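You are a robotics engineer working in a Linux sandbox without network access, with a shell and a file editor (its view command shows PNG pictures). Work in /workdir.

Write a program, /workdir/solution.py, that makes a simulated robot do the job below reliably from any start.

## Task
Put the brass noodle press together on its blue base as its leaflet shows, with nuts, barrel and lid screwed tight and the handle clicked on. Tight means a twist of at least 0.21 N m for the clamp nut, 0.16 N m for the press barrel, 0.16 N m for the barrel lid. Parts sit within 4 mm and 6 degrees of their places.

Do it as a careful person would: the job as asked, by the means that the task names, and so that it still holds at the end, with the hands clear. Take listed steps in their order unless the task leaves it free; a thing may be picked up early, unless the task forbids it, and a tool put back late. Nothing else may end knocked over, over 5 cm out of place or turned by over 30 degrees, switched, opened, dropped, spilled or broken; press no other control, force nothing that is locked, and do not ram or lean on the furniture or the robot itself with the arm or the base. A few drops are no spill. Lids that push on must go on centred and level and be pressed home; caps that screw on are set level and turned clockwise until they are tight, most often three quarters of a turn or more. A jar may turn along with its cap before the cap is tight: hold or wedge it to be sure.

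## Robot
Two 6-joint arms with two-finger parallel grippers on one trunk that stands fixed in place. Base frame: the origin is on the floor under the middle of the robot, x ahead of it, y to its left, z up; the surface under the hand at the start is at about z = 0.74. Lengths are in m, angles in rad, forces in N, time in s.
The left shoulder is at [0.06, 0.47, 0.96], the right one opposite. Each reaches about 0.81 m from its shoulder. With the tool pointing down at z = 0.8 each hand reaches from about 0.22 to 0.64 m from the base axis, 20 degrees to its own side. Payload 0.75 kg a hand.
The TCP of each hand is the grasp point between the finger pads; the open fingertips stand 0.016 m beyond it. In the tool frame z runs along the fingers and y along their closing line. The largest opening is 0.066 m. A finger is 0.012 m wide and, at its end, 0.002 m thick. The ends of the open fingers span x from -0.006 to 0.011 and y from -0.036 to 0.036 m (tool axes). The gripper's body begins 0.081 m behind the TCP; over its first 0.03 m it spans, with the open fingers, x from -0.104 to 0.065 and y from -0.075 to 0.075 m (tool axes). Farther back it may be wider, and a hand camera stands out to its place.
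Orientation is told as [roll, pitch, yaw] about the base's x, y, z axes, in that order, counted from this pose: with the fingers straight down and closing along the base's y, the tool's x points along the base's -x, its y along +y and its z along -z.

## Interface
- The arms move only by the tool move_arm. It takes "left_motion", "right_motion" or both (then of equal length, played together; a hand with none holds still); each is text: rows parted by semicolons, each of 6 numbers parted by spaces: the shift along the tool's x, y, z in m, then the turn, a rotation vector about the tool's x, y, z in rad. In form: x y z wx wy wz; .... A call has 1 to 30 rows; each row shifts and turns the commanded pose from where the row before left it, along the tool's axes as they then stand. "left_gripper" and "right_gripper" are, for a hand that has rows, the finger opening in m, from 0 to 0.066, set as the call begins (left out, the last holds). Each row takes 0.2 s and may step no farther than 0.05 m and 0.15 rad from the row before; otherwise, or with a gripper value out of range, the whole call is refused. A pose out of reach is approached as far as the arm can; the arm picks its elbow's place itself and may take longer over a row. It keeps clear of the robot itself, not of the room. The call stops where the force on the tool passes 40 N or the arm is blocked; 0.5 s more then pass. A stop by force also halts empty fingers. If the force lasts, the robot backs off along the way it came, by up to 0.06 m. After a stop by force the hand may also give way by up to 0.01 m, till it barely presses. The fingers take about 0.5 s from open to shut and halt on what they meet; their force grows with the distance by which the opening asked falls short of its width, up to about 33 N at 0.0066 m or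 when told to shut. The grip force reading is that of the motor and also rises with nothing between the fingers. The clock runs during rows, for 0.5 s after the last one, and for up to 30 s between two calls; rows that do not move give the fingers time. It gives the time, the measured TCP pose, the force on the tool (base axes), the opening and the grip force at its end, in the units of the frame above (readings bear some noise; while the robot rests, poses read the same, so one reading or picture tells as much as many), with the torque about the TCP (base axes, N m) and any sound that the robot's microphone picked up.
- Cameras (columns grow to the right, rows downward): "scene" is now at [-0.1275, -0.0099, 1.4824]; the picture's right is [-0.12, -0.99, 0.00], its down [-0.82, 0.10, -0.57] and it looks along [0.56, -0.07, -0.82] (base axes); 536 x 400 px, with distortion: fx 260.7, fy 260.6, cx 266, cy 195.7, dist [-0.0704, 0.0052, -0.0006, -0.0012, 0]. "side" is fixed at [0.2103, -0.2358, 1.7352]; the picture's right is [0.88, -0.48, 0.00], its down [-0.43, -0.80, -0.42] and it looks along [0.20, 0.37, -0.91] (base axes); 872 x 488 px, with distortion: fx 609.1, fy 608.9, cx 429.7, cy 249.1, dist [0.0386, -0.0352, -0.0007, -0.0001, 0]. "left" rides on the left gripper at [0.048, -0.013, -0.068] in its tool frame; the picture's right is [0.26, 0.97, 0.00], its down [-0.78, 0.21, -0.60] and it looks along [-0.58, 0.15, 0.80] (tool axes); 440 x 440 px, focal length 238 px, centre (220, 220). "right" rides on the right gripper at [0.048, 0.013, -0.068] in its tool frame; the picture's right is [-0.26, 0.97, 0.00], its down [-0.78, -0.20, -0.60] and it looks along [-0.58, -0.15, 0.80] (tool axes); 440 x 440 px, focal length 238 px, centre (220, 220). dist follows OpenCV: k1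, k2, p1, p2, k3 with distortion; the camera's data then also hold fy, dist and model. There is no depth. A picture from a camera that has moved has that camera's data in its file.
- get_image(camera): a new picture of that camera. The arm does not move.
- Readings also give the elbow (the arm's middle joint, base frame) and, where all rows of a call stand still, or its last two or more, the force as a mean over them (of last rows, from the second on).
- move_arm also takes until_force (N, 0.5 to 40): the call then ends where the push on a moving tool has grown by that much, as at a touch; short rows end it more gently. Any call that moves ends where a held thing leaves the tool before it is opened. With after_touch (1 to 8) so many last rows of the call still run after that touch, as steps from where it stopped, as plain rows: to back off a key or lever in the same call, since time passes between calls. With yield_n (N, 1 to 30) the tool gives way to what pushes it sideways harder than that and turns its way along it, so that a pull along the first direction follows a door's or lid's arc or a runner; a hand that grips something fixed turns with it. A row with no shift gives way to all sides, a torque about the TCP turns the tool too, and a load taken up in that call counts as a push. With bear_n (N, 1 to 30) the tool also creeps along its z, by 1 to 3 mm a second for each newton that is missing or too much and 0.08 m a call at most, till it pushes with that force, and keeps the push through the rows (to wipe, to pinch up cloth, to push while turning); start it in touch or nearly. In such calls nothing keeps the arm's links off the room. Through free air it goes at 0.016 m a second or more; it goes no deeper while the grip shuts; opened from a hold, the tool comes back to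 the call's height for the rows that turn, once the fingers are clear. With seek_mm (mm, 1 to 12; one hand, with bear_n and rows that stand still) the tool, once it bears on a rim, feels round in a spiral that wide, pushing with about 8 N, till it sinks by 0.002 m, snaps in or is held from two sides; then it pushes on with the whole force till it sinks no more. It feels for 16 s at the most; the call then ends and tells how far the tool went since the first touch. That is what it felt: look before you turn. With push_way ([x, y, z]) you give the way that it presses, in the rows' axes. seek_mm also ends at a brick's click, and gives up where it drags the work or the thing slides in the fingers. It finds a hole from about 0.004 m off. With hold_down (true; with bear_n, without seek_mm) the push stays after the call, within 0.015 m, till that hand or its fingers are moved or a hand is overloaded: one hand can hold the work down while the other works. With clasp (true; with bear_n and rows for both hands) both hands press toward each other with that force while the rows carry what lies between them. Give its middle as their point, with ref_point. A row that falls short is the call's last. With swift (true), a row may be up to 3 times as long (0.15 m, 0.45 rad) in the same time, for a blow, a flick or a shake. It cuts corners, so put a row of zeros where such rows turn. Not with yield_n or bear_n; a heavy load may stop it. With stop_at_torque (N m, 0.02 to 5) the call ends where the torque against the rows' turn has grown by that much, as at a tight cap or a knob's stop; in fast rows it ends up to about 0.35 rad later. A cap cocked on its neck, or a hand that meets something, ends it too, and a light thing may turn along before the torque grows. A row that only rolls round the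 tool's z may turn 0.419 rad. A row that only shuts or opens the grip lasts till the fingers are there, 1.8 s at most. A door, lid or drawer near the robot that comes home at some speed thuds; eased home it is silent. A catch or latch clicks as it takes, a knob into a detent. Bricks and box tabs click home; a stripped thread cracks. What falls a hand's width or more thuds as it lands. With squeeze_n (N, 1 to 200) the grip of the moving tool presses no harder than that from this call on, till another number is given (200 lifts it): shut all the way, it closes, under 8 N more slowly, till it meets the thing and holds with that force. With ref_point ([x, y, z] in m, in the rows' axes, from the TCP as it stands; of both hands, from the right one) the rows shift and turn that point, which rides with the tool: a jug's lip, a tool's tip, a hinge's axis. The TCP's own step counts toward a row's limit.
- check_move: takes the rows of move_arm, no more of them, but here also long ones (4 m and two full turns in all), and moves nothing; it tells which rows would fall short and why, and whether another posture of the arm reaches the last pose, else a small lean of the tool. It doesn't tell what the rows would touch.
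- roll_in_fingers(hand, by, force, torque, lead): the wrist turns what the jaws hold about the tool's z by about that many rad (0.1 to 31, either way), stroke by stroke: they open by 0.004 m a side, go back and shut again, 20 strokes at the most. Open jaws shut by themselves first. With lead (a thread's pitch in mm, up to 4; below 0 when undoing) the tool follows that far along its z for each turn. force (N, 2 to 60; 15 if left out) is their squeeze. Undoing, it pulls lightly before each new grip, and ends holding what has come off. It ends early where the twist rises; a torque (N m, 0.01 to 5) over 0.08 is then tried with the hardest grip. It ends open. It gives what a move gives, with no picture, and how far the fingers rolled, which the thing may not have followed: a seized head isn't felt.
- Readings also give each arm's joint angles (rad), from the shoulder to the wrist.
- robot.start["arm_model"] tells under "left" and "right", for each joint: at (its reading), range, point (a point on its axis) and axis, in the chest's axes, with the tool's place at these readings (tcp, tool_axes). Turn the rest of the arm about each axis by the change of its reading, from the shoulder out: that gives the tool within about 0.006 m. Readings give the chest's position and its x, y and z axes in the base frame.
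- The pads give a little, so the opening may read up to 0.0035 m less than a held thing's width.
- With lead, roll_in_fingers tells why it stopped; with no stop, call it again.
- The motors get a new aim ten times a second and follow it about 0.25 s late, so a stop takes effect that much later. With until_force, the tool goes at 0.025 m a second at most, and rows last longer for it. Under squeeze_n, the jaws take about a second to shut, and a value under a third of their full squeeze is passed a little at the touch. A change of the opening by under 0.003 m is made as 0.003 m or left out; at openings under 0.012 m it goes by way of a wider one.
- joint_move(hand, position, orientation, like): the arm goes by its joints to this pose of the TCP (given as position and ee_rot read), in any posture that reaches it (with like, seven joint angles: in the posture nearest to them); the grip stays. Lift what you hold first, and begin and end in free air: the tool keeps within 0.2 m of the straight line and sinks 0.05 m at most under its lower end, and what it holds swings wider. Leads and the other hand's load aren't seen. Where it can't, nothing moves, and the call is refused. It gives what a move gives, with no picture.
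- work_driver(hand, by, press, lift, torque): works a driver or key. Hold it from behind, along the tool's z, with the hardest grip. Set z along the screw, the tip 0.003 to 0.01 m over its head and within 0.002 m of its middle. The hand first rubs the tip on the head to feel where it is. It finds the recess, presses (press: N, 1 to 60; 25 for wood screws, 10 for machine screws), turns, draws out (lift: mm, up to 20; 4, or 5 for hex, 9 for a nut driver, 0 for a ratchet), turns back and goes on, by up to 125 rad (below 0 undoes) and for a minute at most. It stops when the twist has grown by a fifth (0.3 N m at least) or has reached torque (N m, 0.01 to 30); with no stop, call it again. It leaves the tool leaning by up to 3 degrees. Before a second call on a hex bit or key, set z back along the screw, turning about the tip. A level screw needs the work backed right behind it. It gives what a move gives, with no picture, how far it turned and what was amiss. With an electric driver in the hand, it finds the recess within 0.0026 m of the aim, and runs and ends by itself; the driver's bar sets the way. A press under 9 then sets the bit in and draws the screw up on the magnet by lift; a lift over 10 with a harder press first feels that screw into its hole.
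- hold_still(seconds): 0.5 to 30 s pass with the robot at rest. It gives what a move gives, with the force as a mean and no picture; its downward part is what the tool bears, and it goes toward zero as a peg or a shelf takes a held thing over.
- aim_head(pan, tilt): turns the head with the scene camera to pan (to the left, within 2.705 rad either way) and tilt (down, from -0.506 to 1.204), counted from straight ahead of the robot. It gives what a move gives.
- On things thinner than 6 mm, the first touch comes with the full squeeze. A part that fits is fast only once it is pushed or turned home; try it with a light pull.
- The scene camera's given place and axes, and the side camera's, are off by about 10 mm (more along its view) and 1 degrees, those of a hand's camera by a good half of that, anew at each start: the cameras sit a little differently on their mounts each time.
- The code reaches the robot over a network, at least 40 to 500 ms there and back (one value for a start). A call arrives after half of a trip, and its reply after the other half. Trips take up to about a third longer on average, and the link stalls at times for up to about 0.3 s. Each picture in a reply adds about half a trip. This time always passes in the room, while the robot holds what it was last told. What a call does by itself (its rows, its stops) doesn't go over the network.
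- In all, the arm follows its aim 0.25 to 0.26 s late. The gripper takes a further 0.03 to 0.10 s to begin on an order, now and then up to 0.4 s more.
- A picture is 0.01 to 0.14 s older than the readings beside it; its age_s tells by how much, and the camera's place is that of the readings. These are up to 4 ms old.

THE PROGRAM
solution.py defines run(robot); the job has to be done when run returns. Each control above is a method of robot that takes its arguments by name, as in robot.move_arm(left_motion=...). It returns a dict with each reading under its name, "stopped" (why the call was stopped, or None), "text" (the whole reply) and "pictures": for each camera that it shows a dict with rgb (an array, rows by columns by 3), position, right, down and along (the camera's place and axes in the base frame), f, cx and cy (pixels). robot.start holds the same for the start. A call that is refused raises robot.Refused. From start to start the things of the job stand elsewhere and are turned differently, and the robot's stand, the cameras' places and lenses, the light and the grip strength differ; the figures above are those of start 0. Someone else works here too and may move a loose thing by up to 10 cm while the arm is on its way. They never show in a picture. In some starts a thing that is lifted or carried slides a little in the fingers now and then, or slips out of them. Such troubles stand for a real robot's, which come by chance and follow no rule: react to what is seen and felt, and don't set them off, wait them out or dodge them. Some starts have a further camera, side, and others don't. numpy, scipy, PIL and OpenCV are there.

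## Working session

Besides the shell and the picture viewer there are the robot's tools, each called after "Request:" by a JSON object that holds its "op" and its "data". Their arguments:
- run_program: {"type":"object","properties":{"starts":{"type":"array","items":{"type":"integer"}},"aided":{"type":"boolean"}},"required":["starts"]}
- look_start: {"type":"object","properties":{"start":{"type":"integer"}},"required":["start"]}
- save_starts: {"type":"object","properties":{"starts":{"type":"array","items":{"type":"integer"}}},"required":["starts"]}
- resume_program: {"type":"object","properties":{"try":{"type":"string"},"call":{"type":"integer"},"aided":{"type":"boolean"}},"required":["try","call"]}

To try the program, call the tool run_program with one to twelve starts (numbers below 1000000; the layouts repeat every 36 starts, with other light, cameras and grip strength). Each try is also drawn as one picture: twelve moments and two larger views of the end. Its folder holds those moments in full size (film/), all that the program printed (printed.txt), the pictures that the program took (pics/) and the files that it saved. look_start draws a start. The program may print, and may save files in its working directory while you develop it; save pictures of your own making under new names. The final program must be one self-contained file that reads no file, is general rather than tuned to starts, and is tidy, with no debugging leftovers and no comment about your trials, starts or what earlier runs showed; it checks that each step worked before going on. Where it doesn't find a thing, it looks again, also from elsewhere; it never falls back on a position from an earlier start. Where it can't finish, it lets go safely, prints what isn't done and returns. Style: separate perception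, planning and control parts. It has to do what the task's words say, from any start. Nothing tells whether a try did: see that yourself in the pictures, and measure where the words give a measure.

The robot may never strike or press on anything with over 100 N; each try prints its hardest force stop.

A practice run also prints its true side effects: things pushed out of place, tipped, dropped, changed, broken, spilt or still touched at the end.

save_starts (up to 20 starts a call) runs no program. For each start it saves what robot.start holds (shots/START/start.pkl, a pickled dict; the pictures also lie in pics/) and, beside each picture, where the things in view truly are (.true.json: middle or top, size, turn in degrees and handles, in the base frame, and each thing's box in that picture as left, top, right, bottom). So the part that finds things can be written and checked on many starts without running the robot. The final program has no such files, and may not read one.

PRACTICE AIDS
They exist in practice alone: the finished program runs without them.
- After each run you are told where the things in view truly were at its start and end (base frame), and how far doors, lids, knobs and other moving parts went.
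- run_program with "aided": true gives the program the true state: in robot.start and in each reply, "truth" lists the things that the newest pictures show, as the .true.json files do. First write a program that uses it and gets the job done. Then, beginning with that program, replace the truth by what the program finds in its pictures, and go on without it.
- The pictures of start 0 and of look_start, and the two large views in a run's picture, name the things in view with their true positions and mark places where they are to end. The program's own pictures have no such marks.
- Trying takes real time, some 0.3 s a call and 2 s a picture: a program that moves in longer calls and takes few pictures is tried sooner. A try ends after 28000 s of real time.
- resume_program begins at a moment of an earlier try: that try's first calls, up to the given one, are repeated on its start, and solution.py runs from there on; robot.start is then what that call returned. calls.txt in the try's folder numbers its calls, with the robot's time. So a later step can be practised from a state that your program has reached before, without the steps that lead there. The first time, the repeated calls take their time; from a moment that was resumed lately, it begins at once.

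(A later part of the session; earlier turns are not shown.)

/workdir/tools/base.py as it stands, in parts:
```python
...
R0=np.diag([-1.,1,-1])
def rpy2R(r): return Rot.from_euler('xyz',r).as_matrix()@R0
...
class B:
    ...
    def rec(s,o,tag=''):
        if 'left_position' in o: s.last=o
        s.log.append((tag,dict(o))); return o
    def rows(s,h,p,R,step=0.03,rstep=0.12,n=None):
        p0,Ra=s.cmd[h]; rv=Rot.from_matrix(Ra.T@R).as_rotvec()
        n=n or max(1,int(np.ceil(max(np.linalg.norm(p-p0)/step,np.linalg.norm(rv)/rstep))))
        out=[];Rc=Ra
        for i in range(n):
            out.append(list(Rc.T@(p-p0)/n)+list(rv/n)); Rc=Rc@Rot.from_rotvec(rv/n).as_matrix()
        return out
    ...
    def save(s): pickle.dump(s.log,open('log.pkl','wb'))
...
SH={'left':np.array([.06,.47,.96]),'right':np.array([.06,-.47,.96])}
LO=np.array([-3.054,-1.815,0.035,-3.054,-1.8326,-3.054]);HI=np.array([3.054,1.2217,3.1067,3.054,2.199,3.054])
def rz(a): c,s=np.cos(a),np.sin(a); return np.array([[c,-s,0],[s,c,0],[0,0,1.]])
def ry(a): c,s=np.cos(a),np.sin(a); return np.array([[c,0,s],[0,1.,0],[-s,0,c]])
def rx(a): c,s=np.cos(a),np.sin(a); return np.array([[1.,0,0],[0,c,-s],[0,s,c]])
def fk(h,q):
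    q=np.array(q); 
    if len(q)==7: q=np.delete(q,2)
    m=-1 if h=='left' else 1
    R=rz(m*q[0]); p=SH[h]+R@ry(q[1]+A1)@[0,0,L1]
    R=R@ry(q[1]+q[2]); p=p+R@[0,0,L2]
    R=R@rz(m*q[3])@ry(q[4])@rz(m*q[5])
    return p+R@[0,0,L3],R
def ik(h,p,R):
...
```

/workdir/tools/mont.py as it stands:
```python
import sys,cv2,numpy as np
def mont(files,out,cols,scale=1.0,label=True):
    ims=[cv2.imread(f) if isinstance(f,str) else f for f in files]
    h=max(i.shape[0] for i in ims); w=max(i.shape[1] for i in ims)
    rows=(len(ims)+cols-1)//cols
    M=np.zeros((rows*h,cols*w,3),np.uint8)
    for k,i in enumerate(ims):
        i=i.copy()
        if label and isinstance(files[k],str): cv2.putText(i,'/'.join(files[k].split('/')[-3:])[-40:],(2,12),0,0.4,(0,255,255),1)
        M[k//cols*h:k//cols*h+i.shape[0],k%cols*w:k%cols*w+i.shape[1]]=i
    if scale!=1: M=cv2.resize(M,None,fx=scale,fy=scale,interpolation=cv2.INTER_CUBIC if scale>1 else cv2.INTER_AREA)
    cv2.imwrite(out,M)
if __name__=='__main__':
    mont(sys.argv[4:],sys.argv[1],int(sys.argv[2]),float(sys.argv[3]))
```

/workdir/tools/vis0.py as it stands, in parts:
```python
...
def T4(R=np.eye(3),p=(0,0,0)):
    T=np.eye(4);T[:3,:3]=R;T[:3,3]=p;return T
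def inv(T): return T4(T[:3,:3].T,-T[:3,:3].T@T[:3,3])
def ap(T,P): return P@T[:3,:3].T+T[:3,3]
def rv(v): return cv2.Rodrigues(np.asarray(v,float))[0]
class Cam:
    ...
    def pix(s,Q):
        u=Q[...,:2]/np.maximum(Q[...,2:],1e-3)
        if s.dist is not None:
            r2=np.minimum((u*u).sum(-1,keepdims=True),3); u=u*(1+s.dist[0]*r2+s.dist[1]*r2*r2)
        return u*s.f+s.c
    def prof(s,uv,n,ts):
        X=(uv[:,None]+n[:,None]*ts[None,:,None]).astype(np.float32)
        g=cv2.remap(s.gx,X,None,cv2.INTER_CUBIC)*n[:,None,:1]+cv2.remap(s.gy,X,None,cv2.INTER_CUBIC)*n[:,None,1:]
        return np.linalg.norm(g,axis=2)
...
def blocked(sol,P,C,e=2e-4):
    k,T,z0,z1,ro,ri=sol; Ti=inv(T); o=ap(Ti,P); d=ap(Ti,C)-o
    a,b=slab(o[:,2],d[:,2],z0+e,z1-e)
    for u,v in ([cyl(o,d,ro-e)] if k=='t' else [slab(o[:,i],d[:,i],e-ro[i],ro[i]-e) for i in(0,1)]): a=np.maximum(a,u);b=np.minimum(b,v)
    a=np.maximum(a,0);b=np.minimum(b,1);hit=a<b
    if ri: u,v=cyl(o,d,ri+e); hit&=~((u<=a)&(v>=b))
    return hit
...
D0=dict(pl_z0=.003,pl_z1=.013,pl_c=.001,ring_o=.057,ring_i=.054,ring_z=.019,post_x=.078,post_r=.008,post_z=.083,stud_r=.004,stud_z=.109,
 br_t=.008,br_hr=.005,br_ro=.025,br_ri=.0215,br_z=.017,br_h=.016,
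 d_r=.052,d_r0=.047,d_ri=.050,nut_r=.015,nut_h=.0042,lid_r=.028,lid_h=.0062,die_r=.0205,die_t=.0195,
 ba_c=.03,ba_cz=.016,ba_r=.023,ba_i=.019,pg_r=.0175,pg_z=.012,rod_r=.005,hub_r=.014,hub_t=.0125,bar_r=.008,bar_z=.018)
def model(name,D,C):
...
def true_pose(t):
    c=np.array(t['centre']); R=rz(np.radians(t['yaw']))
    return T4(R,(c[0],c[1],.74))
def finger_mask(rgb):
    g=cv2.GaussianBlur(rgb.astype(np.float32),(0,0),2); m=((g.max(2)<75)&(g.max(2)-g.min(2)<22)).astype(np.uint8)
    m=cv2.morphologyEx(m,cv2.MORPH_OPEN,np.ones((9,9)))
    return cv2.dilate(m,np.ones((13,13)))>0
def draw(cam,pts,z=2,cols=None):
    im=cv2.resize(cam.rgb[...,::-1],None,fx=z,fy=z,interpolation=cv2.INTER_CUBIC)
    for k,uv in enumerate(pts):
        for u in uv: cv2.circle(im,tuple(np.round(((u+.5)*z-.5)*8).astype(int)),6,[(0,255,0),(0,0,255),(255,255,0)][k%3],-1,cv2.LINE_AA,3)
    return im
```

View /workdir/v/m.png

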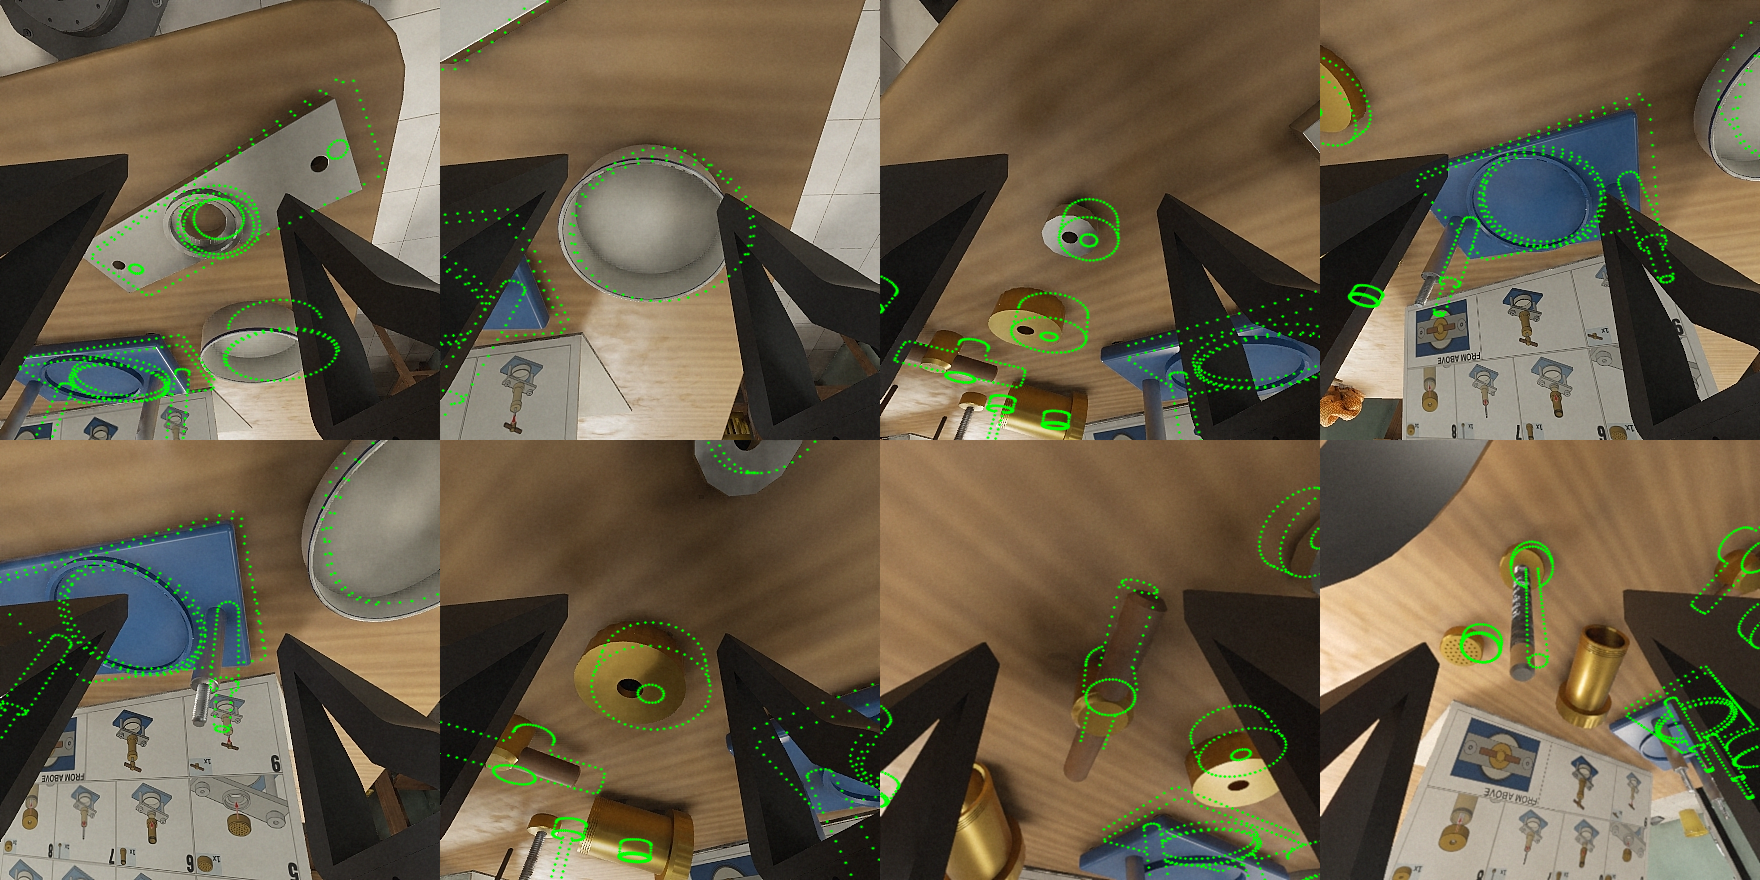

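```bash
cd /workdir; cat > tools/fit0.py <<'E'
import sys; sys.path.insert(0,'tools')
from vis0 import *
from mont import mont
import json,glob
NAMES=('press base','press bridge','enamel dish','clamp nut','barrel lid','pierced die','plunger','cross handle','press barrel')
def truths(s):
    TR={}
    for f in glob.glob(f'shots/{s}/pics/*.true.json'):
        for t in json.load(open(f))['things']:
            if t['name'] in NAMES: TR[(t['name'],tuple(t['centre']))]=t
    return list(TR.values())
def scene_pts(objs,D,Tc,vis=None,cam=None,fm=None):
    C=Tc[:3,3]; PP=[];TT=[];SS=[];ids=[]
    for k,(n,T) in enumerate(objs):
        S,P,Tn=model(n,D,ap(inv(T),C)); PP.append(ap(T,P));TT.append(Tn@T[:3,:3].T); ids.append(np.full(len(P),k))
        SS+=[(s[0],T@s[1])+s[2:] for s in S]
    P=np.vstack(PP);Tn=np.vstack(TT);ids=np.concatenate(ids)
    if vis is None:
        Q=ap(inv(Tc),P); uv=cam.pix(Q); H,W=cam.rgb.shape[:2]
        vis=(Q[:,2]>.03)&(uv>3).all(1)&(uv[:,0]<W-4)&(uv[:,1]<H-4)
        i=np.flatnonzero(vis); ok=~fm[uv[i,1].astype(int),uv[i,0].astype(int)]
        for s in SS: ok&=~blocked(s,P[i],C)
        vis[i]=ok
    return P[vis],Tn[vis],vis,ids[vis]
def proj(cam,Tc,P,Tn):
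    Ti=inv(Tc); uv=cam.pix(ap(Ti,P)); d=cam.pix(ap(Ti,P+Tn*1e-4))-uv; d/=np.linalg.norm(d,axis=1,keepdims=True)+1e-12
    return uv,np.c_[-d[:,1],d[:,0]]
def match(cam,uv,n,sig):
    L=max(2.5,2.5*sig); ts=np.arange(-L,L+.01,.25 if sig<2 else .5); s=cam.prof(uv,n,ts)
    pk=np.zeros_like(s); pk[:,1:-1]=(s[:,1:-1]>=s[:,:-2])&(s[:,1:-1]>s[:,2:])
    w=pk*(s*s/(s*s+.04**2))*np.exp(-ts**2/(2*sig*sig)); k=w.argmax(1); i=np.arange(len(k)); k=np.clip(k,1,len(ts)-2)
    a,b,c=s[i,k-1],s[i,k],s[i,k+1]; t=ts[k]+np.clip((a-c)/(2*(a-2*b+c)-1e-9),-.5,.5)*(ts[1]-ts[0])
    return t,w[i,k]**2/(w.sum(1)+.1)
def dT(x): return T4(rv(x[:3]),x[3:])
def fit_cam(cam,objs,D,fm,T0,coarse=True):
    Tc=T0.copy()
    if coarse:
        P,Tn,_,_=scene_pts(objs,D,Tc,None,cam,fm); best=(-1,)
        if len(P)<40: return None
        sub=slice(None,None,max(1,len(P)//300)); P=P[sub];Tn=Tn[sub]
        for roll in np.radians([-4,-2,0,2,4]):
          for a in np.radians(np.arange(-7,7.1,.7)):
            for b in np.radians(np.arange(-7,7.1,.7)):
                T=T0@dT([a,b,roll,0,0,0]); uv,n=proj(cam,T,P,Tn); s=cam.prof(uv,n,np.array([-1.5,0,1.5])).max(1); s*=~fm[np.clip(uv[:,1],0,439).astype(int),np.clip(uv[:,0],0,439).astype(int)]; sc=(s*s/(s*s+.04**2)).sum()
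                if sc>best[0]: best=(sc,T)
        Tc=best[1]
    for sig in([7,6,5,4,4,3,3,2,2,2,1.5,1.5,1,1,1] if coarse else [1.5,1,1,1]):
        P,Tn,_,_=scene_pts(objs,D,Tc,None,cam,fm); uv,n=proj(cam,Tc,P,Tn); t,w=match(cam,uv,n,sig)
        J=np.array([((cam.pix(ap(inv(Tc@dT(np.eye(6)[k]*1e-5)),P))-uv)*n).sum(1)/1e-5 for k in range(6)]).T
        H=J.T@(J*w[:,None])/sig**2+np.diag([1/.03**2]*3+[1/.005**2]*3)
        Tc=Tc@dT(np.linalg.solve(H,J.T@(w*t)/sig**2))
    return Tc,w.mean(),np.sqrt(np.diag(np.linalg.inv(H))),uv,w
if __name__=='__main__':
    L=pickle.load(open('runs/006_start2/log.pkl','rb'))
    objs=[(t['name'],true_pose(t)) for t in truths(2) if t['tilt']<10]
    ims=[];V=[]
    for tag,o in L:
        if 'left_position' in o: last=o
        for h,pic in o.get('pictures',{}).items():
            cam=Cam(pic); fm=finger_mask(cam.rgb); r=fit_cam(cam,objs,D0,fm,cam.T)
            if r is None: continue
            Tc,sc,sd,uv,w=r; V.append((h,pic,Tc,last))
            print(h,tag,'%.2f'%sc,np.degrees(Rot.from_matrix(Tc[:3,:3]@cam.T[:3,:3].T).as_rotvec()).round(1),((Tc-cam.T)[:3,3]*1000).round(1),np.degrees(sd[:3]).round(2))
            ims.append(draw(cam,[uv[w>.3],uv[w<=.3]],1))
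    pickle.dump(V,open('v/V.pkl','wb'))
    mont(ims[:16],'v/m.png',4)
E
time python3 tools/fit0.py
```

```text
left press bridge 0.57 [0.6 1.1 5.1] [-1.4  1.   5.9] [0.06 0.07 0.04]
left press bridge 0.55 [0.4 1.3 5. ] [-2.7  3.3  2.7] [0.05 0.06 0.06]
left enamel dish 0.38 [ 3.4  0.4 -0.5] [0.2 1.5 3.6] [0.14 0.22 0.15]
left enamel dish 0.34 [ 3.   1.5 -0.2] [ 0.6 10.9  6.9] [0.16 0.22 0.13]
left clamp nut 0.55 [-0.2  2.4  4.8] [2.3 5.8 7.7] [0.04 0.04 0.04]
left press base 0.60 [-0.4  2.4  4.5] [1.3 3.8 6.5] [0.11 0.14 0.05]
left press base 0.52 [-1.1  2.4  4.4] [0.5 5.1 5.5] [0.17 0.11 0.07]
left press base 0.48 [-1.2  2.5  4.5] [-0.6  5.9  2. ] [0.15 0.12 0.07]
left barrel lid 0.44 [0.6 1.  4.4] [1.  4.7 7.6] [0.05 0.07 0.05]
left barrel lid 0.35 [ 1.5  5.5 -1.4] [-0.5 -1.4  0.3] [0.04 0.1  0.09]
right cross handle 0.46 [-1.9  2.   4.8] [  6.1   0.6 -10.3] [0.06 0.12 0.06]
right cross handle 0.45 [-3.3 -0.1  3.1] [ 6.5  4.6 -8.1] [0.06 0.09 0.08]
right press barrel 0.14 [ 1.2  1.2 -2.1] [ 3.   3.6 -1.4] [0.32 0.33 0.13]
right plunger 0.53 [-1.1  0.8  5. ] [  4.5   7.1 -13.1] [0.06 0.06 0.04]
right plunger 0.31 [ 0.6 -2.4  3.3] [-1.8  1.9  2.7] [0.13 0.08 0.09]
right pierced die 0.36 [-2.   0.7  5.4] [ 0.9  9.  -7.7] [0.06 0.06 0.07]
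real	0m14.556s
user	0m14.154s
sys	0m0.171s
```

View /workdir/v/m.png

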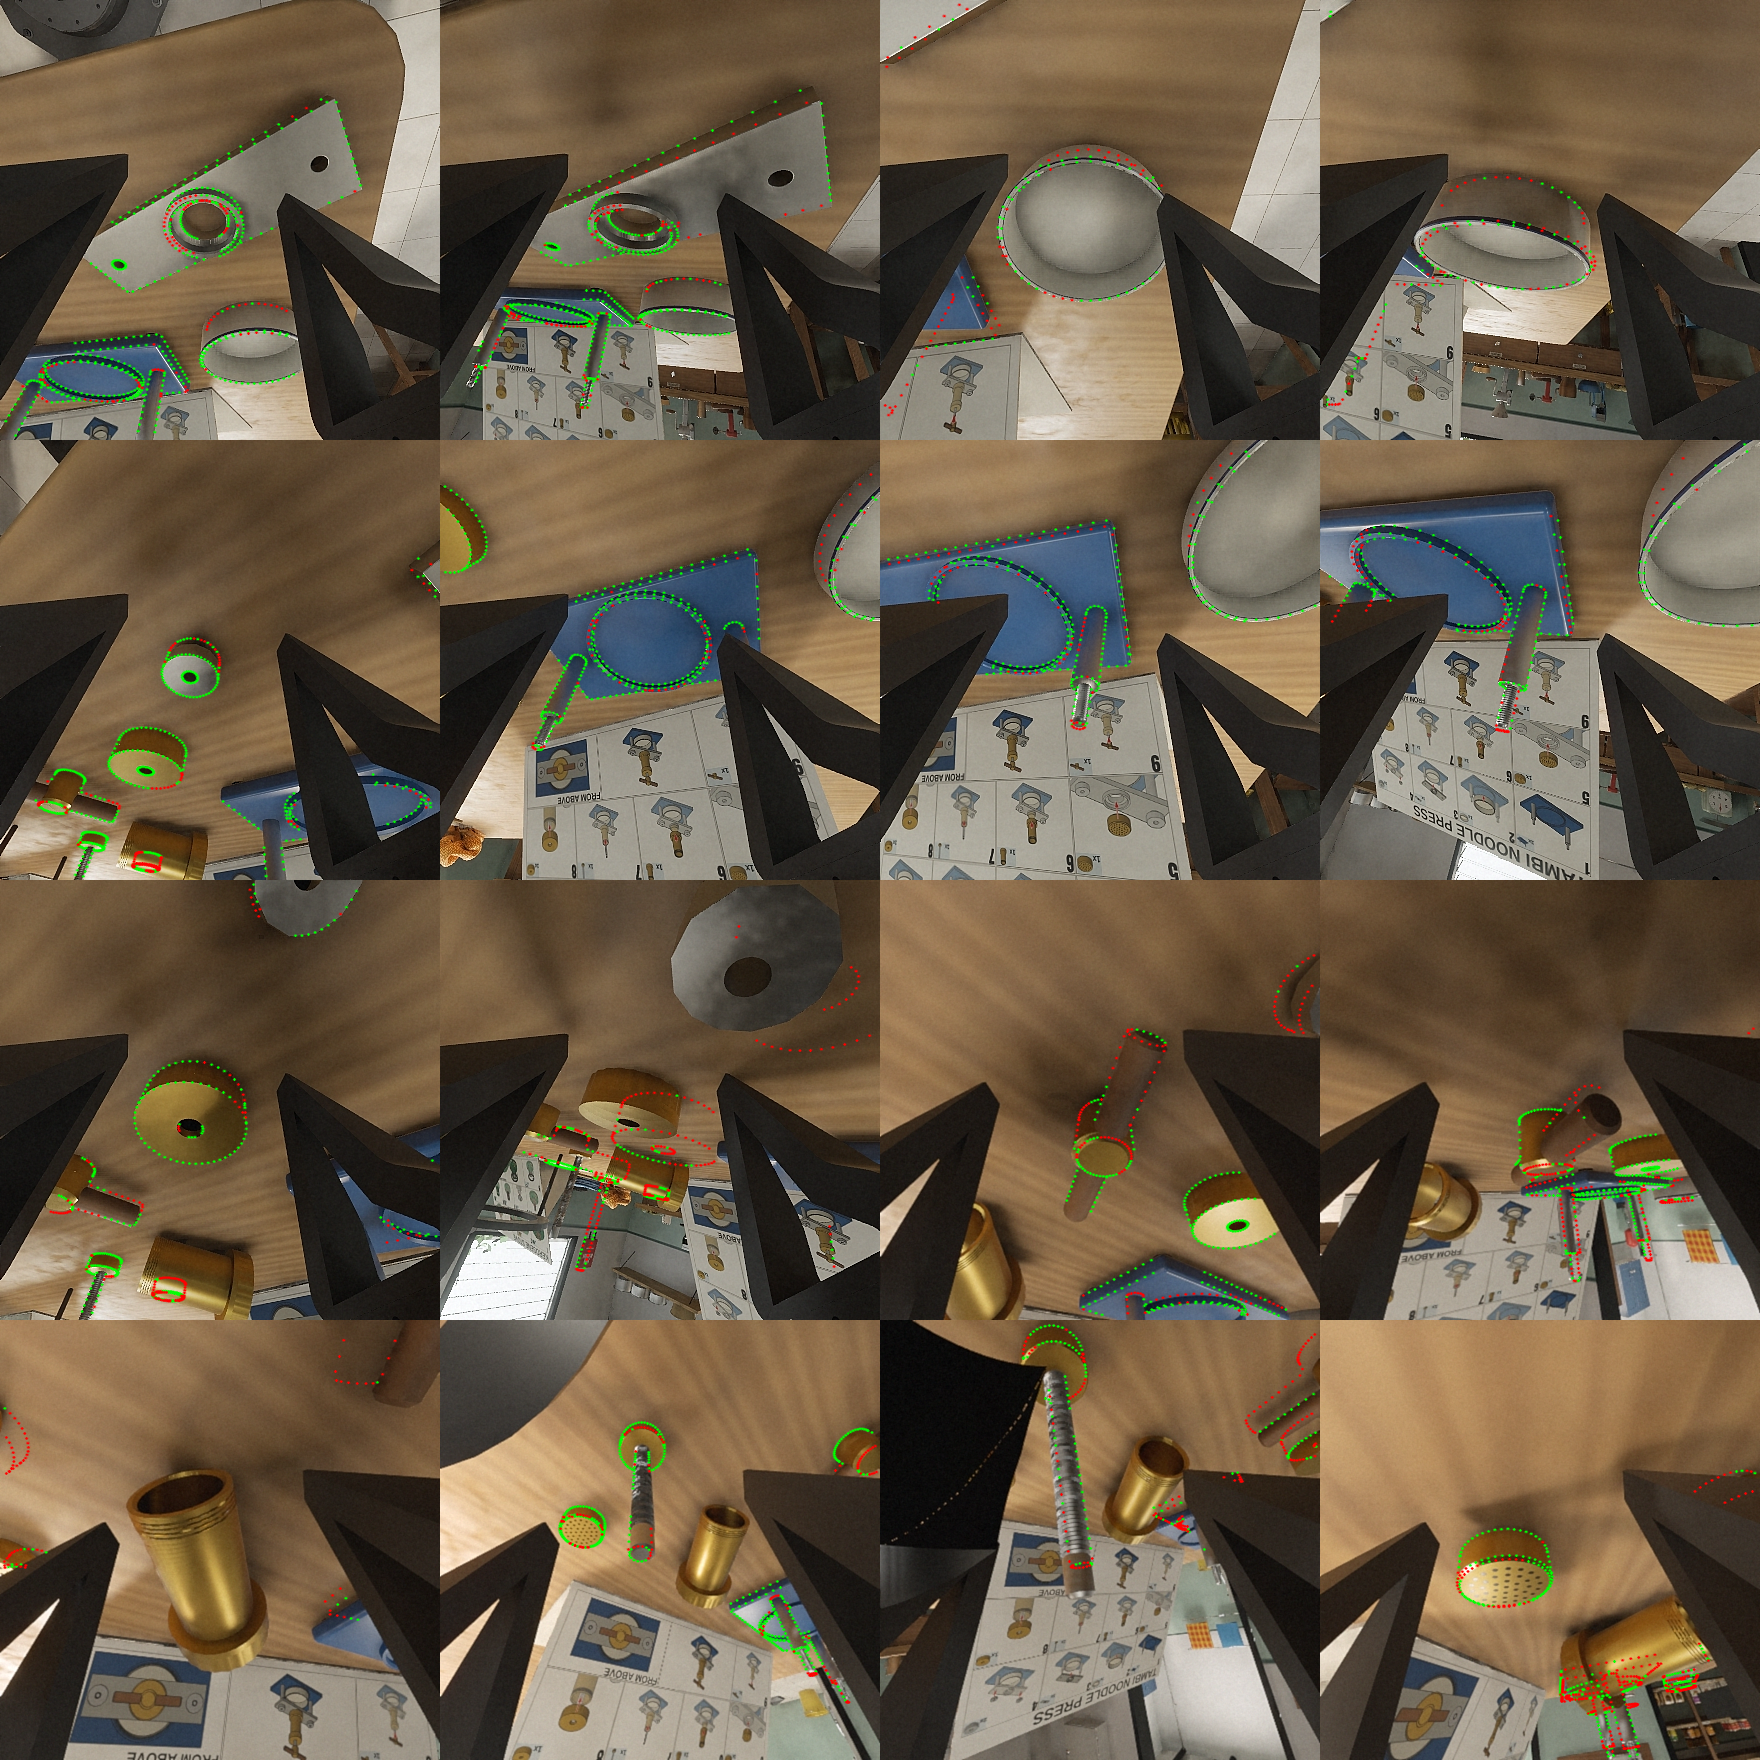

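```bash
cd /workdir; cat >> tools/base.py <<'E'
def ik5(h,p,z,q5):
    """pose with given position, tool axis, last joint"""
    x=np.cross([0,1,0],z); x/=np.linalg.norm(x); R=np.c_[x,np.cross(z,x),z]; q=ik(h,p,R)
    if q is None: return None
    q[5]=q5; return q
def path(h,pa,Ra,pb,Rb,step=.03,rstep=.11):
    qa,qb=ik(h,pa,Ra),ik(h,pb,Rb); n=int(np.ceil(max(np.linalg.norm(pb-pa)/step,(np.arccos(min(1,Ra[:,2]@Rb[:,2]))+abs(qb[5]-qa[5])+abs(qb[0]-qa[0])+.5*abs(qb[3]-qa[3]))/rstep,1)))
    out=[]
    for t in np.arange(1,n+1)/n:
        z=Ra[:,2]*(1-t)+Rb[:,2]*t; z/=np.linalg.norm(z); q=ik5(h,pa+(pb-pa)*t,z,qa[5]+(qb[5]-qa[5])*t)
        if q is None or q[4]<.25 or (q<LO+.03).any() or (q>HI-.03).any(): return None
        out.append(fk(h,q))
    return out
def go2(b,h,p,R,tag='',grip=None,step=.03,**kw):
    P=path(h,*b.cmd[h],np.array(p,float),R,step); pa,Ra=b.cmd[h]; rows=[]
    for pb,Rb in P: rows.append(list(Ra.T@(pb-pa))+list(Rot.from_matrix(Ra.T@Rb).as_rotvec())); pa,Ra=pb,Rb
    for i in range(0,len(rows),30):
        a={h+'_motion':'; '.join(' '.join('%.5f'%v for v in r) for r in rows[i:i+30])}
        if grip is not None: a[h+'_gripper']=grip
        o=b.r.move_arm(**a,**kw); o['cmd']=(h,P[min(i+29,len(P)-1)]); b.rec(o,tag)
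        for l in o['text'].split('\n'):
            if 'reach' in l or 'stop' in l or 'sound' in l: print(tag,l)
    b.cmd[h]=(pa,Ra); return o
E
cat tools/base.py > solution.py; cat >> solution.py <<'E'
def run(robot):
    b=B(robot); rng=np.random.default_rng(1)
    T={t['name']:t for t in robot.start['truth']}
    def jm(h,p,r):
        o=b.rec(robot.joint_move(hand=h,position=list(p),orientation=list(r)))
        b.cmd[h]=(np.array(p,float),rpy2R(r))
    jm('left',(.25,.45,1.02),(0,0,0)); jm('right',(.25,-.45,1.02),(0,0,0))
    c0=np.array(T['press base']['centre'])
    for h,sg in(('left',1),('right',-1)):
        k=0
        while k<22:
            p=np.array([rng.uniform(.25,.52),sg*rng.uniform(-.08,.3),rng.uniform(.92,1.0)])
            hd=np.arctan2(*(p-SH[h])[1::-1]); tilt=rng.uniform(0,.55) if k%2 else 0
            R=rz(hd)@ry(-tilt)@rx(rng.uniform(-.2,.2)*(k%2))@R0@rz(rng.uniform(-2.6,2.6))
            q=ik(h,p,R)
            if q is None or q[2]<.55 or abs(q[5])>2.9: continue
            Q=R.T@(c0-p)-[.048,0,-.068]; al=np.array([-.58,.15*sg,.8]); dn=np.array([-.78,.2*sg,-.6]); rt=np.cross(dn,al)
            if Q@al<0 or not(-.7<Q@dn/(Q@al)<-.05 and abs(Q@rt/(Q@al))<.5 or (abs(Q@dn/(Q@al))<.4 and abs(Q@rt/(Q@al))<.15)): continue
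            if path(h,*b.cmd[h],p,R) is None: continue
            go2(b,h,p,R,grip=[.066,.066,.05,.066,.066,.03,.066,.066,.012,.066,0][k%11]); go2(b,h,p,R); b.pic(h); k+=1
        go2(b,h,(.25,.45*sg,1.02),R0)
    b.save()
E
```

```text
(no output)
```

Request:
{"op": "run_program", "data": {"starts": [2,6,20], "aided": true}}

```text
start 2: the program ran to its end; ended at 246 s after 142 calls; force stops 0; side effects: none; picture: runs/007_start2/film.png
truly, at the start (base frame, m): press base middle [0.534, 0.121, 0.794], turned -91.0 degrees; enamel dish middle [0.493, 0.315, 0.755], turned 120.0 degrees; press bridge middle [0.34, 0.301, 0.748], turned -70.0 degrees; pierced die middle [0.618, -0.214, 0.748], turned -164.0 degrees; plunger middle [0.52, -0.228, 0.803], turned -81.0 degrees; clamp nut middle [0.338, 0.092, 0.747], turned -75.0 degrees; clamp nut middle [0.288, -0.076, 0.747], turned 86.0 degrees; press barrel middle [0.542, -0.106, 0.767], turned -141.0 degrees; barrel lid middle [0.394, 0.006, 0.749], turned -33.0 degrees; cross handle middle [0.391, -0.104, 0.754], turned 21.0 degrees; stove tank middle [0.46, -0.625, 0.798], turned -90.0 degrees; wick knob middle [0.325, -0.475, 0.749], turned 90.0 degrees; pot stand middle [0.485, -0.38, 0.811], turned -90.0 degrees; filler cap middle [0.325, -0.4, 0.748], turned 90.0 degrees; press leaflet middle [0.756, 0.053, 0.873], turned -80.0 degrees; flame spreader middle [0.325, -0.315, 0.754], turned -90.0 degrees
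truly, at the end (base frame, m): press base middle [0.534, 0.121, 0.794], turned -91.0 degrees; enamel dish middle [0.493, 0.315, 0.755], turned 120.0 degrees; press bridge middle [0.34, 0.301, 0.748], turned -70.0 degrees; pierced die middle [0.618, -0.214, 0.748], turned -164.0 degrees; plunger middle [0.52, -0.228, 0.803], turned -81.0 degrees; clamp nut middle [0.338, 0.092, 0.747], turned -75.0 degrees; clamp nut middle [0.288, -0.076, 0.747], turned 86.0 degrees; press barrel middle [0.542, -0.106, 0.767], turned -141.0 degrees; barrel lid middle [0.394, 0.006, 0.749], turned -33.0 degrees; cross handle middle [0.391, -0.104, 0.754], turned 21.0 degrees; wick knob middle [0.325, -0.475, 0.749], turned 90.0 degrees; filler cap middle [0.325, -0.4, 0.748], turned 90.0 degrees; pot stand middle [0.485, -0.38, 0.811], turned -90.0 degrees; flame spreader middle [0.325, -0.315, 0.754], turned -90.0 degrees; stove tank middle [0.46, -0.625, 0.798], turned -90.0 degrees

start 6: the program ran to its end; ended at 285 s after 141 calls; force stops 0; side effects: none; picture: runs/007_start6/film.png
truly, at the start (base frame, m): press base middle [0.469, 0.074, 0.794], turned -90.0 degrees; enamel dish middle [0.511, 0.294, 0.755], turned -3.0 degrees; press bridge middle [0.324, 0.297, 0.748], turned -82.0 degrees; pierced die middle [0.302, -0.181, 0.748], turned -109.0 degrees; plunger middle [0.618, -0.109, 0.803], turned 30.0 degrees; clamp nut middle [0.339, 0.097, 0.747], turned -45.0 degrees; clamp nut middle [0.418, -0.11, 0.747], turned -20.0 degrees; press barrel middle [0.524, -0.124, 0.767], turned -36.0 degrees; barrel lid middle [0.446, -0.224, 0.749], turned 173.0 degrees; cross handle middle [0.343, -0.01, 0.754], turned -92.0 degrees; flame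 spreader middle [0.325, -0.315, 0.754], turned -90.0 degrees; pot stand middle [0.485, -0.38, 0.811], turned -90.0 degrees; filler cap middle [0.325, -0.4, 0.748], turned 90.0 degrees; wick knob middle [0.325, -0.475, 0.749], turned 90.0 degrees
truly, at the end (base frame, m): press base middle [0.469, 0.074, 0.794], turned -90.0 degrees; enamel dish middle [0.511, 0.294, 0.755], turned -3.0 degrees; press bridge middle [0.324, 0.297, 0.748], turned -82.0 degrees; pierced die middle [0.302, -0.181, 0.748], turned -109.0 degrees; plunger middle [0.618, -0.109, 0.803], turned 30.0 degrees; clamp nut middle [0.339, 0.097, 0.747], turned -45.0 degrees; clamp nut middle [0.418, -0.11, 0.747], turned -20.0 degrees; press barrel middle [0.524, -0.124, 0.767], turned -36.0 degrees; barrel lid middle [0.446, -0.224, 0.749], turned 173.0 degrees; cross handle middle [0.343, -0.01, 0.754], turned -92.0 degrees; wick knob middle [0.325, -0.475, 0.749], turned 90.0 degrees; filler cap middle [0.325, -0.4, 0.748], turned 90.0 degrees; pot stand middle [0.485, -0.38, 0.811], turned -90.0 degrees; flame spreader middle [0.325, -0.315, 0.754], turned -90.0 degrees; stove tank middle [0.46, -0.625, 0.798], turned -90.0 degrees

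start 20: the program ran to its end; ended at 215 s after 140 calls; force stops 0; side effects: none; picture: runs/007_start20/film.png
truly, at the start (base frame, m): press base middle [0.43, 0.032, 0.794], turned 74.0 degrees; enamel dish middle [0.496, 0.259, 0.755], turned 73.0 degrees; press bridge middle [0.292, 0.197, 0.748], turned -91.0 degrees; pierced die middle [0.307, -0.221, 0.748], turned -99.0 degrees; plunger middle [0.525, -0.224, 0.803], turned 23.0 degrees; clamp nut middle [0.217, 0.312, 0.747], turned 95.0 degrees; clamp nut middle [0.249, 0.039, 0.747], turned -169.0 degrees; press barrel middle [0.423, -0.161, 0.787], turned -83.0 degrees; barrel lid middle [0.428, -0.253, 0.749], turned -116.0 degrees; cross handle middle [0.26, -0.056, 0.754], turned 132.0 degrees; pot stand middle [0.435, -0.43, 0.811], turned -90.0 degrees; flame spreader middle [0.275, -0.365, 0.754], turned -90.0 degrees; press leaflet middle [0.71, 0.093, 0.873], turned -97.0 degrees; filler cap middle [0.275, -0.45, 0.748], turned 90.0 degrees
truly, at the end (base frame, m): press base middle [0.43, 0.032, 0.794], turned 74.0 degrees; enamel dish middle [0.496, 0.259, 0.755], turned 73.0 degrees; press bridge middle [0.292, 0.197, 0.748], turned -91.0 degrees; pierced die middle [0.307, -0.221, 0.748], turned -99.0 degrees; plunger middle [0.525, -0.224, 0.803], turned 23.0 degrees; clamp nut middle [0.217, 0.312, 0.747], turned 95.0 degrees; clamp nut middle [0.249, 0.039, 0.747], turned -169.0 degrees; press barrel middle [0.423, -0.161, 0.787], turned -83.0 degrees; barrel lid middle [0.428, -0.253, 0.749], turned -116.0 degrees; cross handle middle [0.26, -0.056, 0.754], turned 132.0 degrees; pot stand middle [0.435, -0.43, 0.811], turned -90.0 degrees; filler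 cap middle [0.275, -0.45, 0.748], turned 90.0 degrees; wick knob middle [0.275, -0.525, 0.749], turned 90.0 degrees; flame spreader middle [0.275, -0.365, 0.754], turned -90.0 degrees; stove tank middle [0.41, -0.675, 0.798], turned -90.0 degrees
```

```bash
cd /workdir; ls runs
```

```text
002_start1
004_start2
005_start2
006_start2
007_start2
007_start20
007_start6
```

```bash
cd /workdir; cat > tools/cal1.py <<'E'
import sys; sys.path.insert(0,'tools')
from fit0 import *
import fit0
def fit2(cam,objs,D,fm,T0):
    # coarse search in yaw about the vertical and two tilts
    P,Tn,_,_=scene_pts(objs,D,T0,None,cam,fm)
    if len(P)<60: return None
    sub=slice(None,None,max(1,len(P)//200)); P=P[sub];Tn=Tn[sub]; res=[]
    for yaw in np.radians(np.arange(-8,8.1,1.3)):
        for a in np.radians(np.arange(-5,5.1,.9)):
            for b in np.radians(np.arange(-5,5.1,.9)):
                T=T4(rv([a,b,yaw])@T0[:3,:3],T0[:3,3]); uv,n=proj(cam,T,P,Tn); s=cam.prof(uv,n,np.array([-1.5,0,1.5])).max(1)
                s*=~fm[np.clip(uv[:,1],0,439).astype(int),np.clip(uv[:,0],0,439).astype(int)]; res.append(((s*s/(s*s+.04**2)).sum(),T))
    res.sort(key=lambda r:-r[0]); out=[]
    for _,T in res[:3]:
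        Tc=T
        for sig in [5,4,3,3,2,2,2,1.5,1.5,1,1,1]:
            P,Tn,_,_=scene_pts(objs,D,Tc,None,cam,fm); uv,n=proj(cam,Tc,P,Tn); t,w=match(cam,uv,n,sig)
            J=np.array([((cam.pix(ap(inv(Tc@dT(np.eye(6)[k]*1e-5)),P))-uv)*n).sum(1)/1e-5 for k in range(6)]).T
            H=J.T@(J*w[:,None])/sig**2+np.diag([1/.03**2]*3+[1/.005**2]*3)
            Tc=Tc@dT(np.linalg.solve(H,J.T@(w*t)/sig**2))
        out.append((w.mean(),Tc,H))
    return max(out,key=lambda r:r[0])
if __name__=='__main__':
  s=int(sys.argv[1])
  L=pickle.load(open(f'runs/007_start{s}/log.pkl','rb'))
  objs=[(t['name'],true_pose(t)) for t in truths(s) if t['tilt']<10]
  V=[]
  for tag,o in L:
    if 'left_position' in o: last=o
    for h,pic in o.get('pictures',{}).items():
        cam=Cam(pic); fm=finger_mask(cam.rgb); r=fit2(cam,objs,D0,fm,cam.T)
        if r is None: continue
        sc,Tc,H=r; V.append(dict(h=h,pic=pic,Tc=Tc,sc=sc,H=H,p=np.array(last[h+'_position']),R=rpy2R(last[h+'_ee_rot']),q=last[h+'_joint angles'],w=last[h+'_width'],F=last[h+'_contact_force'],M=last[h+'_torque']))
        q=np.delete(last[h+'_joint angles'],2)
        print(s,h[0],'%.2f'%sc,q.round(2),np.degrees(Rot.from_matrix(Tc[:3,:3]@cam.T[:3,:3].T).as_rotvec()).round(1),((Tc-cam.T)[:3,3]*1000).round(1))
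  pickle.dump(V,open(f'v/V{s}.pkl','wb'))
E
export OMP_NUM_THREADS=1; (python3 tools/cal1.py 2 > v/c2.txt; python3 tools/cal1.py 20 > v/c20.txt) & python3 tools/cal1.py 6 > v/c6.txt; wait; cat v/c2.txt; cut -c1-9 v/c6.txt v/c20.txt | tr '\n' ' '
```

```text
2 l 0.57 [0.72 0.64 1.03 0.   1.5  1.02] [-0.4  2.4  3.7] [1.2 2.6 7.2]
2 l 0.60 [ 0.68  0.58  1.02 -0.01  1.57  0.22] [-0.4  2.1  3.7] [2.3 4.2 7.1]
2 l 0.58 [ 0.7   0.76  0.76 -0.    1.64  1.82] [-1.1  2.4  3.4] [1.6 2.6 7.7]
2 l 0.62 [ 0.8  -0.41  2.31  0.03  0.77  1.15] [-1.5  3.5  3.8] [-0.2  4.8  5.2]
2 l 0.64 [ 0.5   0.24  1.53  0.    1.39 -0.83] [-1.2  1.6  3.9] [2.7 6.1 4. ]
2 l 0.61 [ 0.69  0.22  1.74 -0.1   0.73 -1.52] [-1.8  2.7  4. ] [5.6 5.7 3.7]
2 l 0.63 [ 0.69  0.57  0.99 -0.    1.6  -0.01] [-0.5  1.9  3.5] [2.1 5.4 6.7]
2 l 0.64 [ 0.78 -0.26  2.34 -0.14  0.56 -0.84] [-2.   2.5  4.4] [0.8 8.1 1.7]
2 l 0.58 [ 0.61  0.27  1.54 -0.    1.35 -1.35] [-0.9  1.7  4. ] [5.2 4.1 3.8]
2 l 0.63 [0.55 0.09 1.88 0.28 0.9  1.35] [-1.8  3.3  3.6] [0.9 4.4 6.4]
2 l 0.61 [0.65 0.5  1.19 0.   1.48 0.37] [-0.2  2.4  3.8] [2.8 2.8 7.7]
2 l 0.62 [ 0.66  0.09  1.98 -0.04  0.89 -0.58] [-1.4  2.1  4.4] [1.7 7.6 3.8]
2 l 0.62 [ 0.8   0.08  1.92 -0.    1.18 -0.08] [-0.5  1.9  4.3] [1.8 5.8 6.3]
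2 l 0.63 [ 0.64  0.52  1.13 -0.2   1.35 -1.5 ] [-1.7  1.7  3.7] [5.3 4.3 2.9]
2 l 0.57 [0.64 0.56 1.1  0.   1.51 1.57] [-1.3  2.6  3.7] [2.1 3.4 8.2]
2 l 0.59 [ 0.79  0.29  1.68 -0.26  0.72  1.71] [-1.5  3.2  4.4] [1.9 2.2 4.2]
2 l 0.66 [ 0.8   0.8   0.76 -0.    1.61  1.24] [-0.8  2.7  3.6] [2.5 5.  9. ]
2 l 0.63 [ 0.51  0.04  1.88 -0.15  0.88 -1.43] [-2.3  1.7  4.1] [2.3 6.2 2.3]
2 l 0.61 [ 0.56  0.56  1.14 -0.    1.46  0.15] [-0.4  2.2  4. ] [2.3 2.9 7.3]
2 l 0.64 [ 1.18  0.15  1.74 -0.34  0.8   2.71] [-1.2  3.6  3.9] [4.1 4.4 4.7]
2 l 0.63 [ 0.45  0.36  1.34  0.    1.47 -0.91] [-1.2  1.4  3.8] [2.5 5.8 3.9]
2 l 0.64 [0.66 0.36 1.4  0.13 1.14 2.  ] [-1.1  3.3  3.5] [3.4 1.1 6.7]
2 r 0.61 [ 0.53  0.67  0.84  0.    1.66 -1.18] [-0.9  1.8  5.2] [  2.6   5.7 -15.3]
2 r 0.57 [ 1.12  0.27  1.63 -0.18  0.82  0.69] [-2.9 -0.1  4.8] [15.   4.3 -9.8]
2 r 0.57 [ 0.64  0.2   1.56  0.    1.4  -0.68] [-0.9  1.7  5.1] [  4.6   5.1 -14.8]
2 r 0.43 [ 1.14  0.49  1.33 -0.15  0.92  1.94] [-2.1 -4.4  4.9] [ -1.5  -4.5 -19.8]
2 r 0.60 [ 0.87  0.29  1.43 -0.    1.45 -0.16] [-1.   1.7  5.2] [  7.7   3.6 -14.2]
2 r 0.53 [ 0.88  0.8   0.77 -0.02  1.14  0.53] [-2.2  0.3  4.7] [ 14.8   4.2 -12.2]
2 r 0.57 [ 0.75  0.3   1.42 -0.    1.44 -0.5 ] [-1.   2.   5.3] [  7.5   4.4 -13.5]
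2 r 0.58 [ 0.7   0.57  1.1   0.2   1.34 -0.71] [-0.8  0.6  5.4] [  6.1   8.  -14.1]
2 r 0.54 [ 0.9   0.54  1.1   0.    1.54 -0.48] [-1.9  0.1  5.1] [ -2.5   7.1 -12.7]
2 r 0.58 [ 0.92  0.8   0.65  0.02  1.4  -0.43] [-2.   0.4  5.1] [  7.8   7.3 -13.9]
2 r 0.59 [ 1.04  0.39  1.41  0.    1.38 -0.09] [-4.2  2.   5.4] [  8.1  16.  -14.1]
2 r 0.58 [ 0.65  0.14  1.76  0.32  0.83 -1.18] [-2.  -0.3  5.2] [  7.7  10.9 -11.2]
2 r 0.58 [ 0.94  0.45  1.35 -0.    1.37 -0.2 ] [-1.2  1.9  5.2] [  8.2   3.4 -13.7]
2 r 0.47 [0.9  0.3  1.54 0.22 0.96 0.75] [-1.6 -0.8  5. ] [  9.3   4.3 -10.6]
2 r 0.50 [1.05 0.83 0.63 0.   1.7  0.45] [-1.2  2.2  5.2] [ 11.9   1.2 -11.7]
2 r 0.59 [ 0.91 -0.    2.    0.33  0.77 -0.86] [-1.6 -0.5  5.2] [ 5.5 10.6 -9.8]
2 r 0.60 [1.06 0.32 1.43 0.   1.42 0.06] [-0.7  2.2  5.2] [ 10.8   0.6 -13.1]
2 r 0.54 [1.1  0.55 1.32 0.09 0.95 0.8 ] [-1.4  0.1  5.3] [ 12.8   2.2 -12.3]
2 r 0.55 [1.16 0.66 1.   0.   1.51 0.62] [-1.   1.5  5.1] [ 10.2  -0.2 -14.9]
2 r 0.60 [ 0.97  0.62  1.14 -0.01  1.04 -0.91] [-2.9  0.4  5. ] [  6.7   9.1 -13.7]
2 r 0.49 [1.09 0.8  0.78 0.   1.59 0.41] [-1.   2.1  5.3] [ 11.2   0.1 -12.6]
2 r 0.63 [ 0.76  0.71  1.    0.08  1.3  -0.5 ] [-1.7  1.1  5.6] [  8.6   7.5 -12.2]
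6 l 0.54  6 l 0.63  6 l 0.57  6 l 0.63  6 l 0.56  6 l 0.65  6 l 0.58  6 l 0.55  6 l 0.61  6 l 0.61  6 l 0.65  6 l 0.56  6 l 0.53  6 l 0.61  6 l 0.62  6 l 0.59  6 l 0.59  6 l 0.63  6 l 0.55  6 l 0.62  6 l 0.59  6 l 0.53  6 r 0.59  6 r 0.61  6 r 0.60  6 r 0.56  6 r 0.61  6 r 0.59  6 r 0.59  6 r 0.57  6 r 0.63  6 r 0.58  6 r 0.57  6 r 0.62  6 r 0.61  6 r 0.57  6 r 0.61  6 r 0.59  6 r 0.58  6 r 0.62  6 r 0.60  6 r 0.52  6 r 0.62  6 r 0.61  20 l 0.55 20 l 0.58 20 l 0.53 20 l 0.53 20 l 0.50 20 l 0.51 20 l 0.54 20 l 0.53 20 l 0.52 20 l 0.53 20 l 0.52 20 l 0.54 20 l 0.50 20 l 0.56 20 l 0.58 20 l 0.53 20 l 0.57 20 l 0.48 20 l 0.47 20 l 0.29 20 l 0.51 20 l 0.56 20 r 0.56 20 r 0.53 20 r 0.55 20 r 0.56 20 r 0.54 20 r 0.55 20 r 0.54 20 r 0.44 20 r 0.57 20 r 0.53 20 r 0.52 20 r 0.51 20 r 0.52 20 r 0.52 20 r 0.53 20 r 0.56 20 r 0.52 20 r 0.50 20 r 0.49 20 r 0.27 20 r 0.55 20 r 0.45 
```

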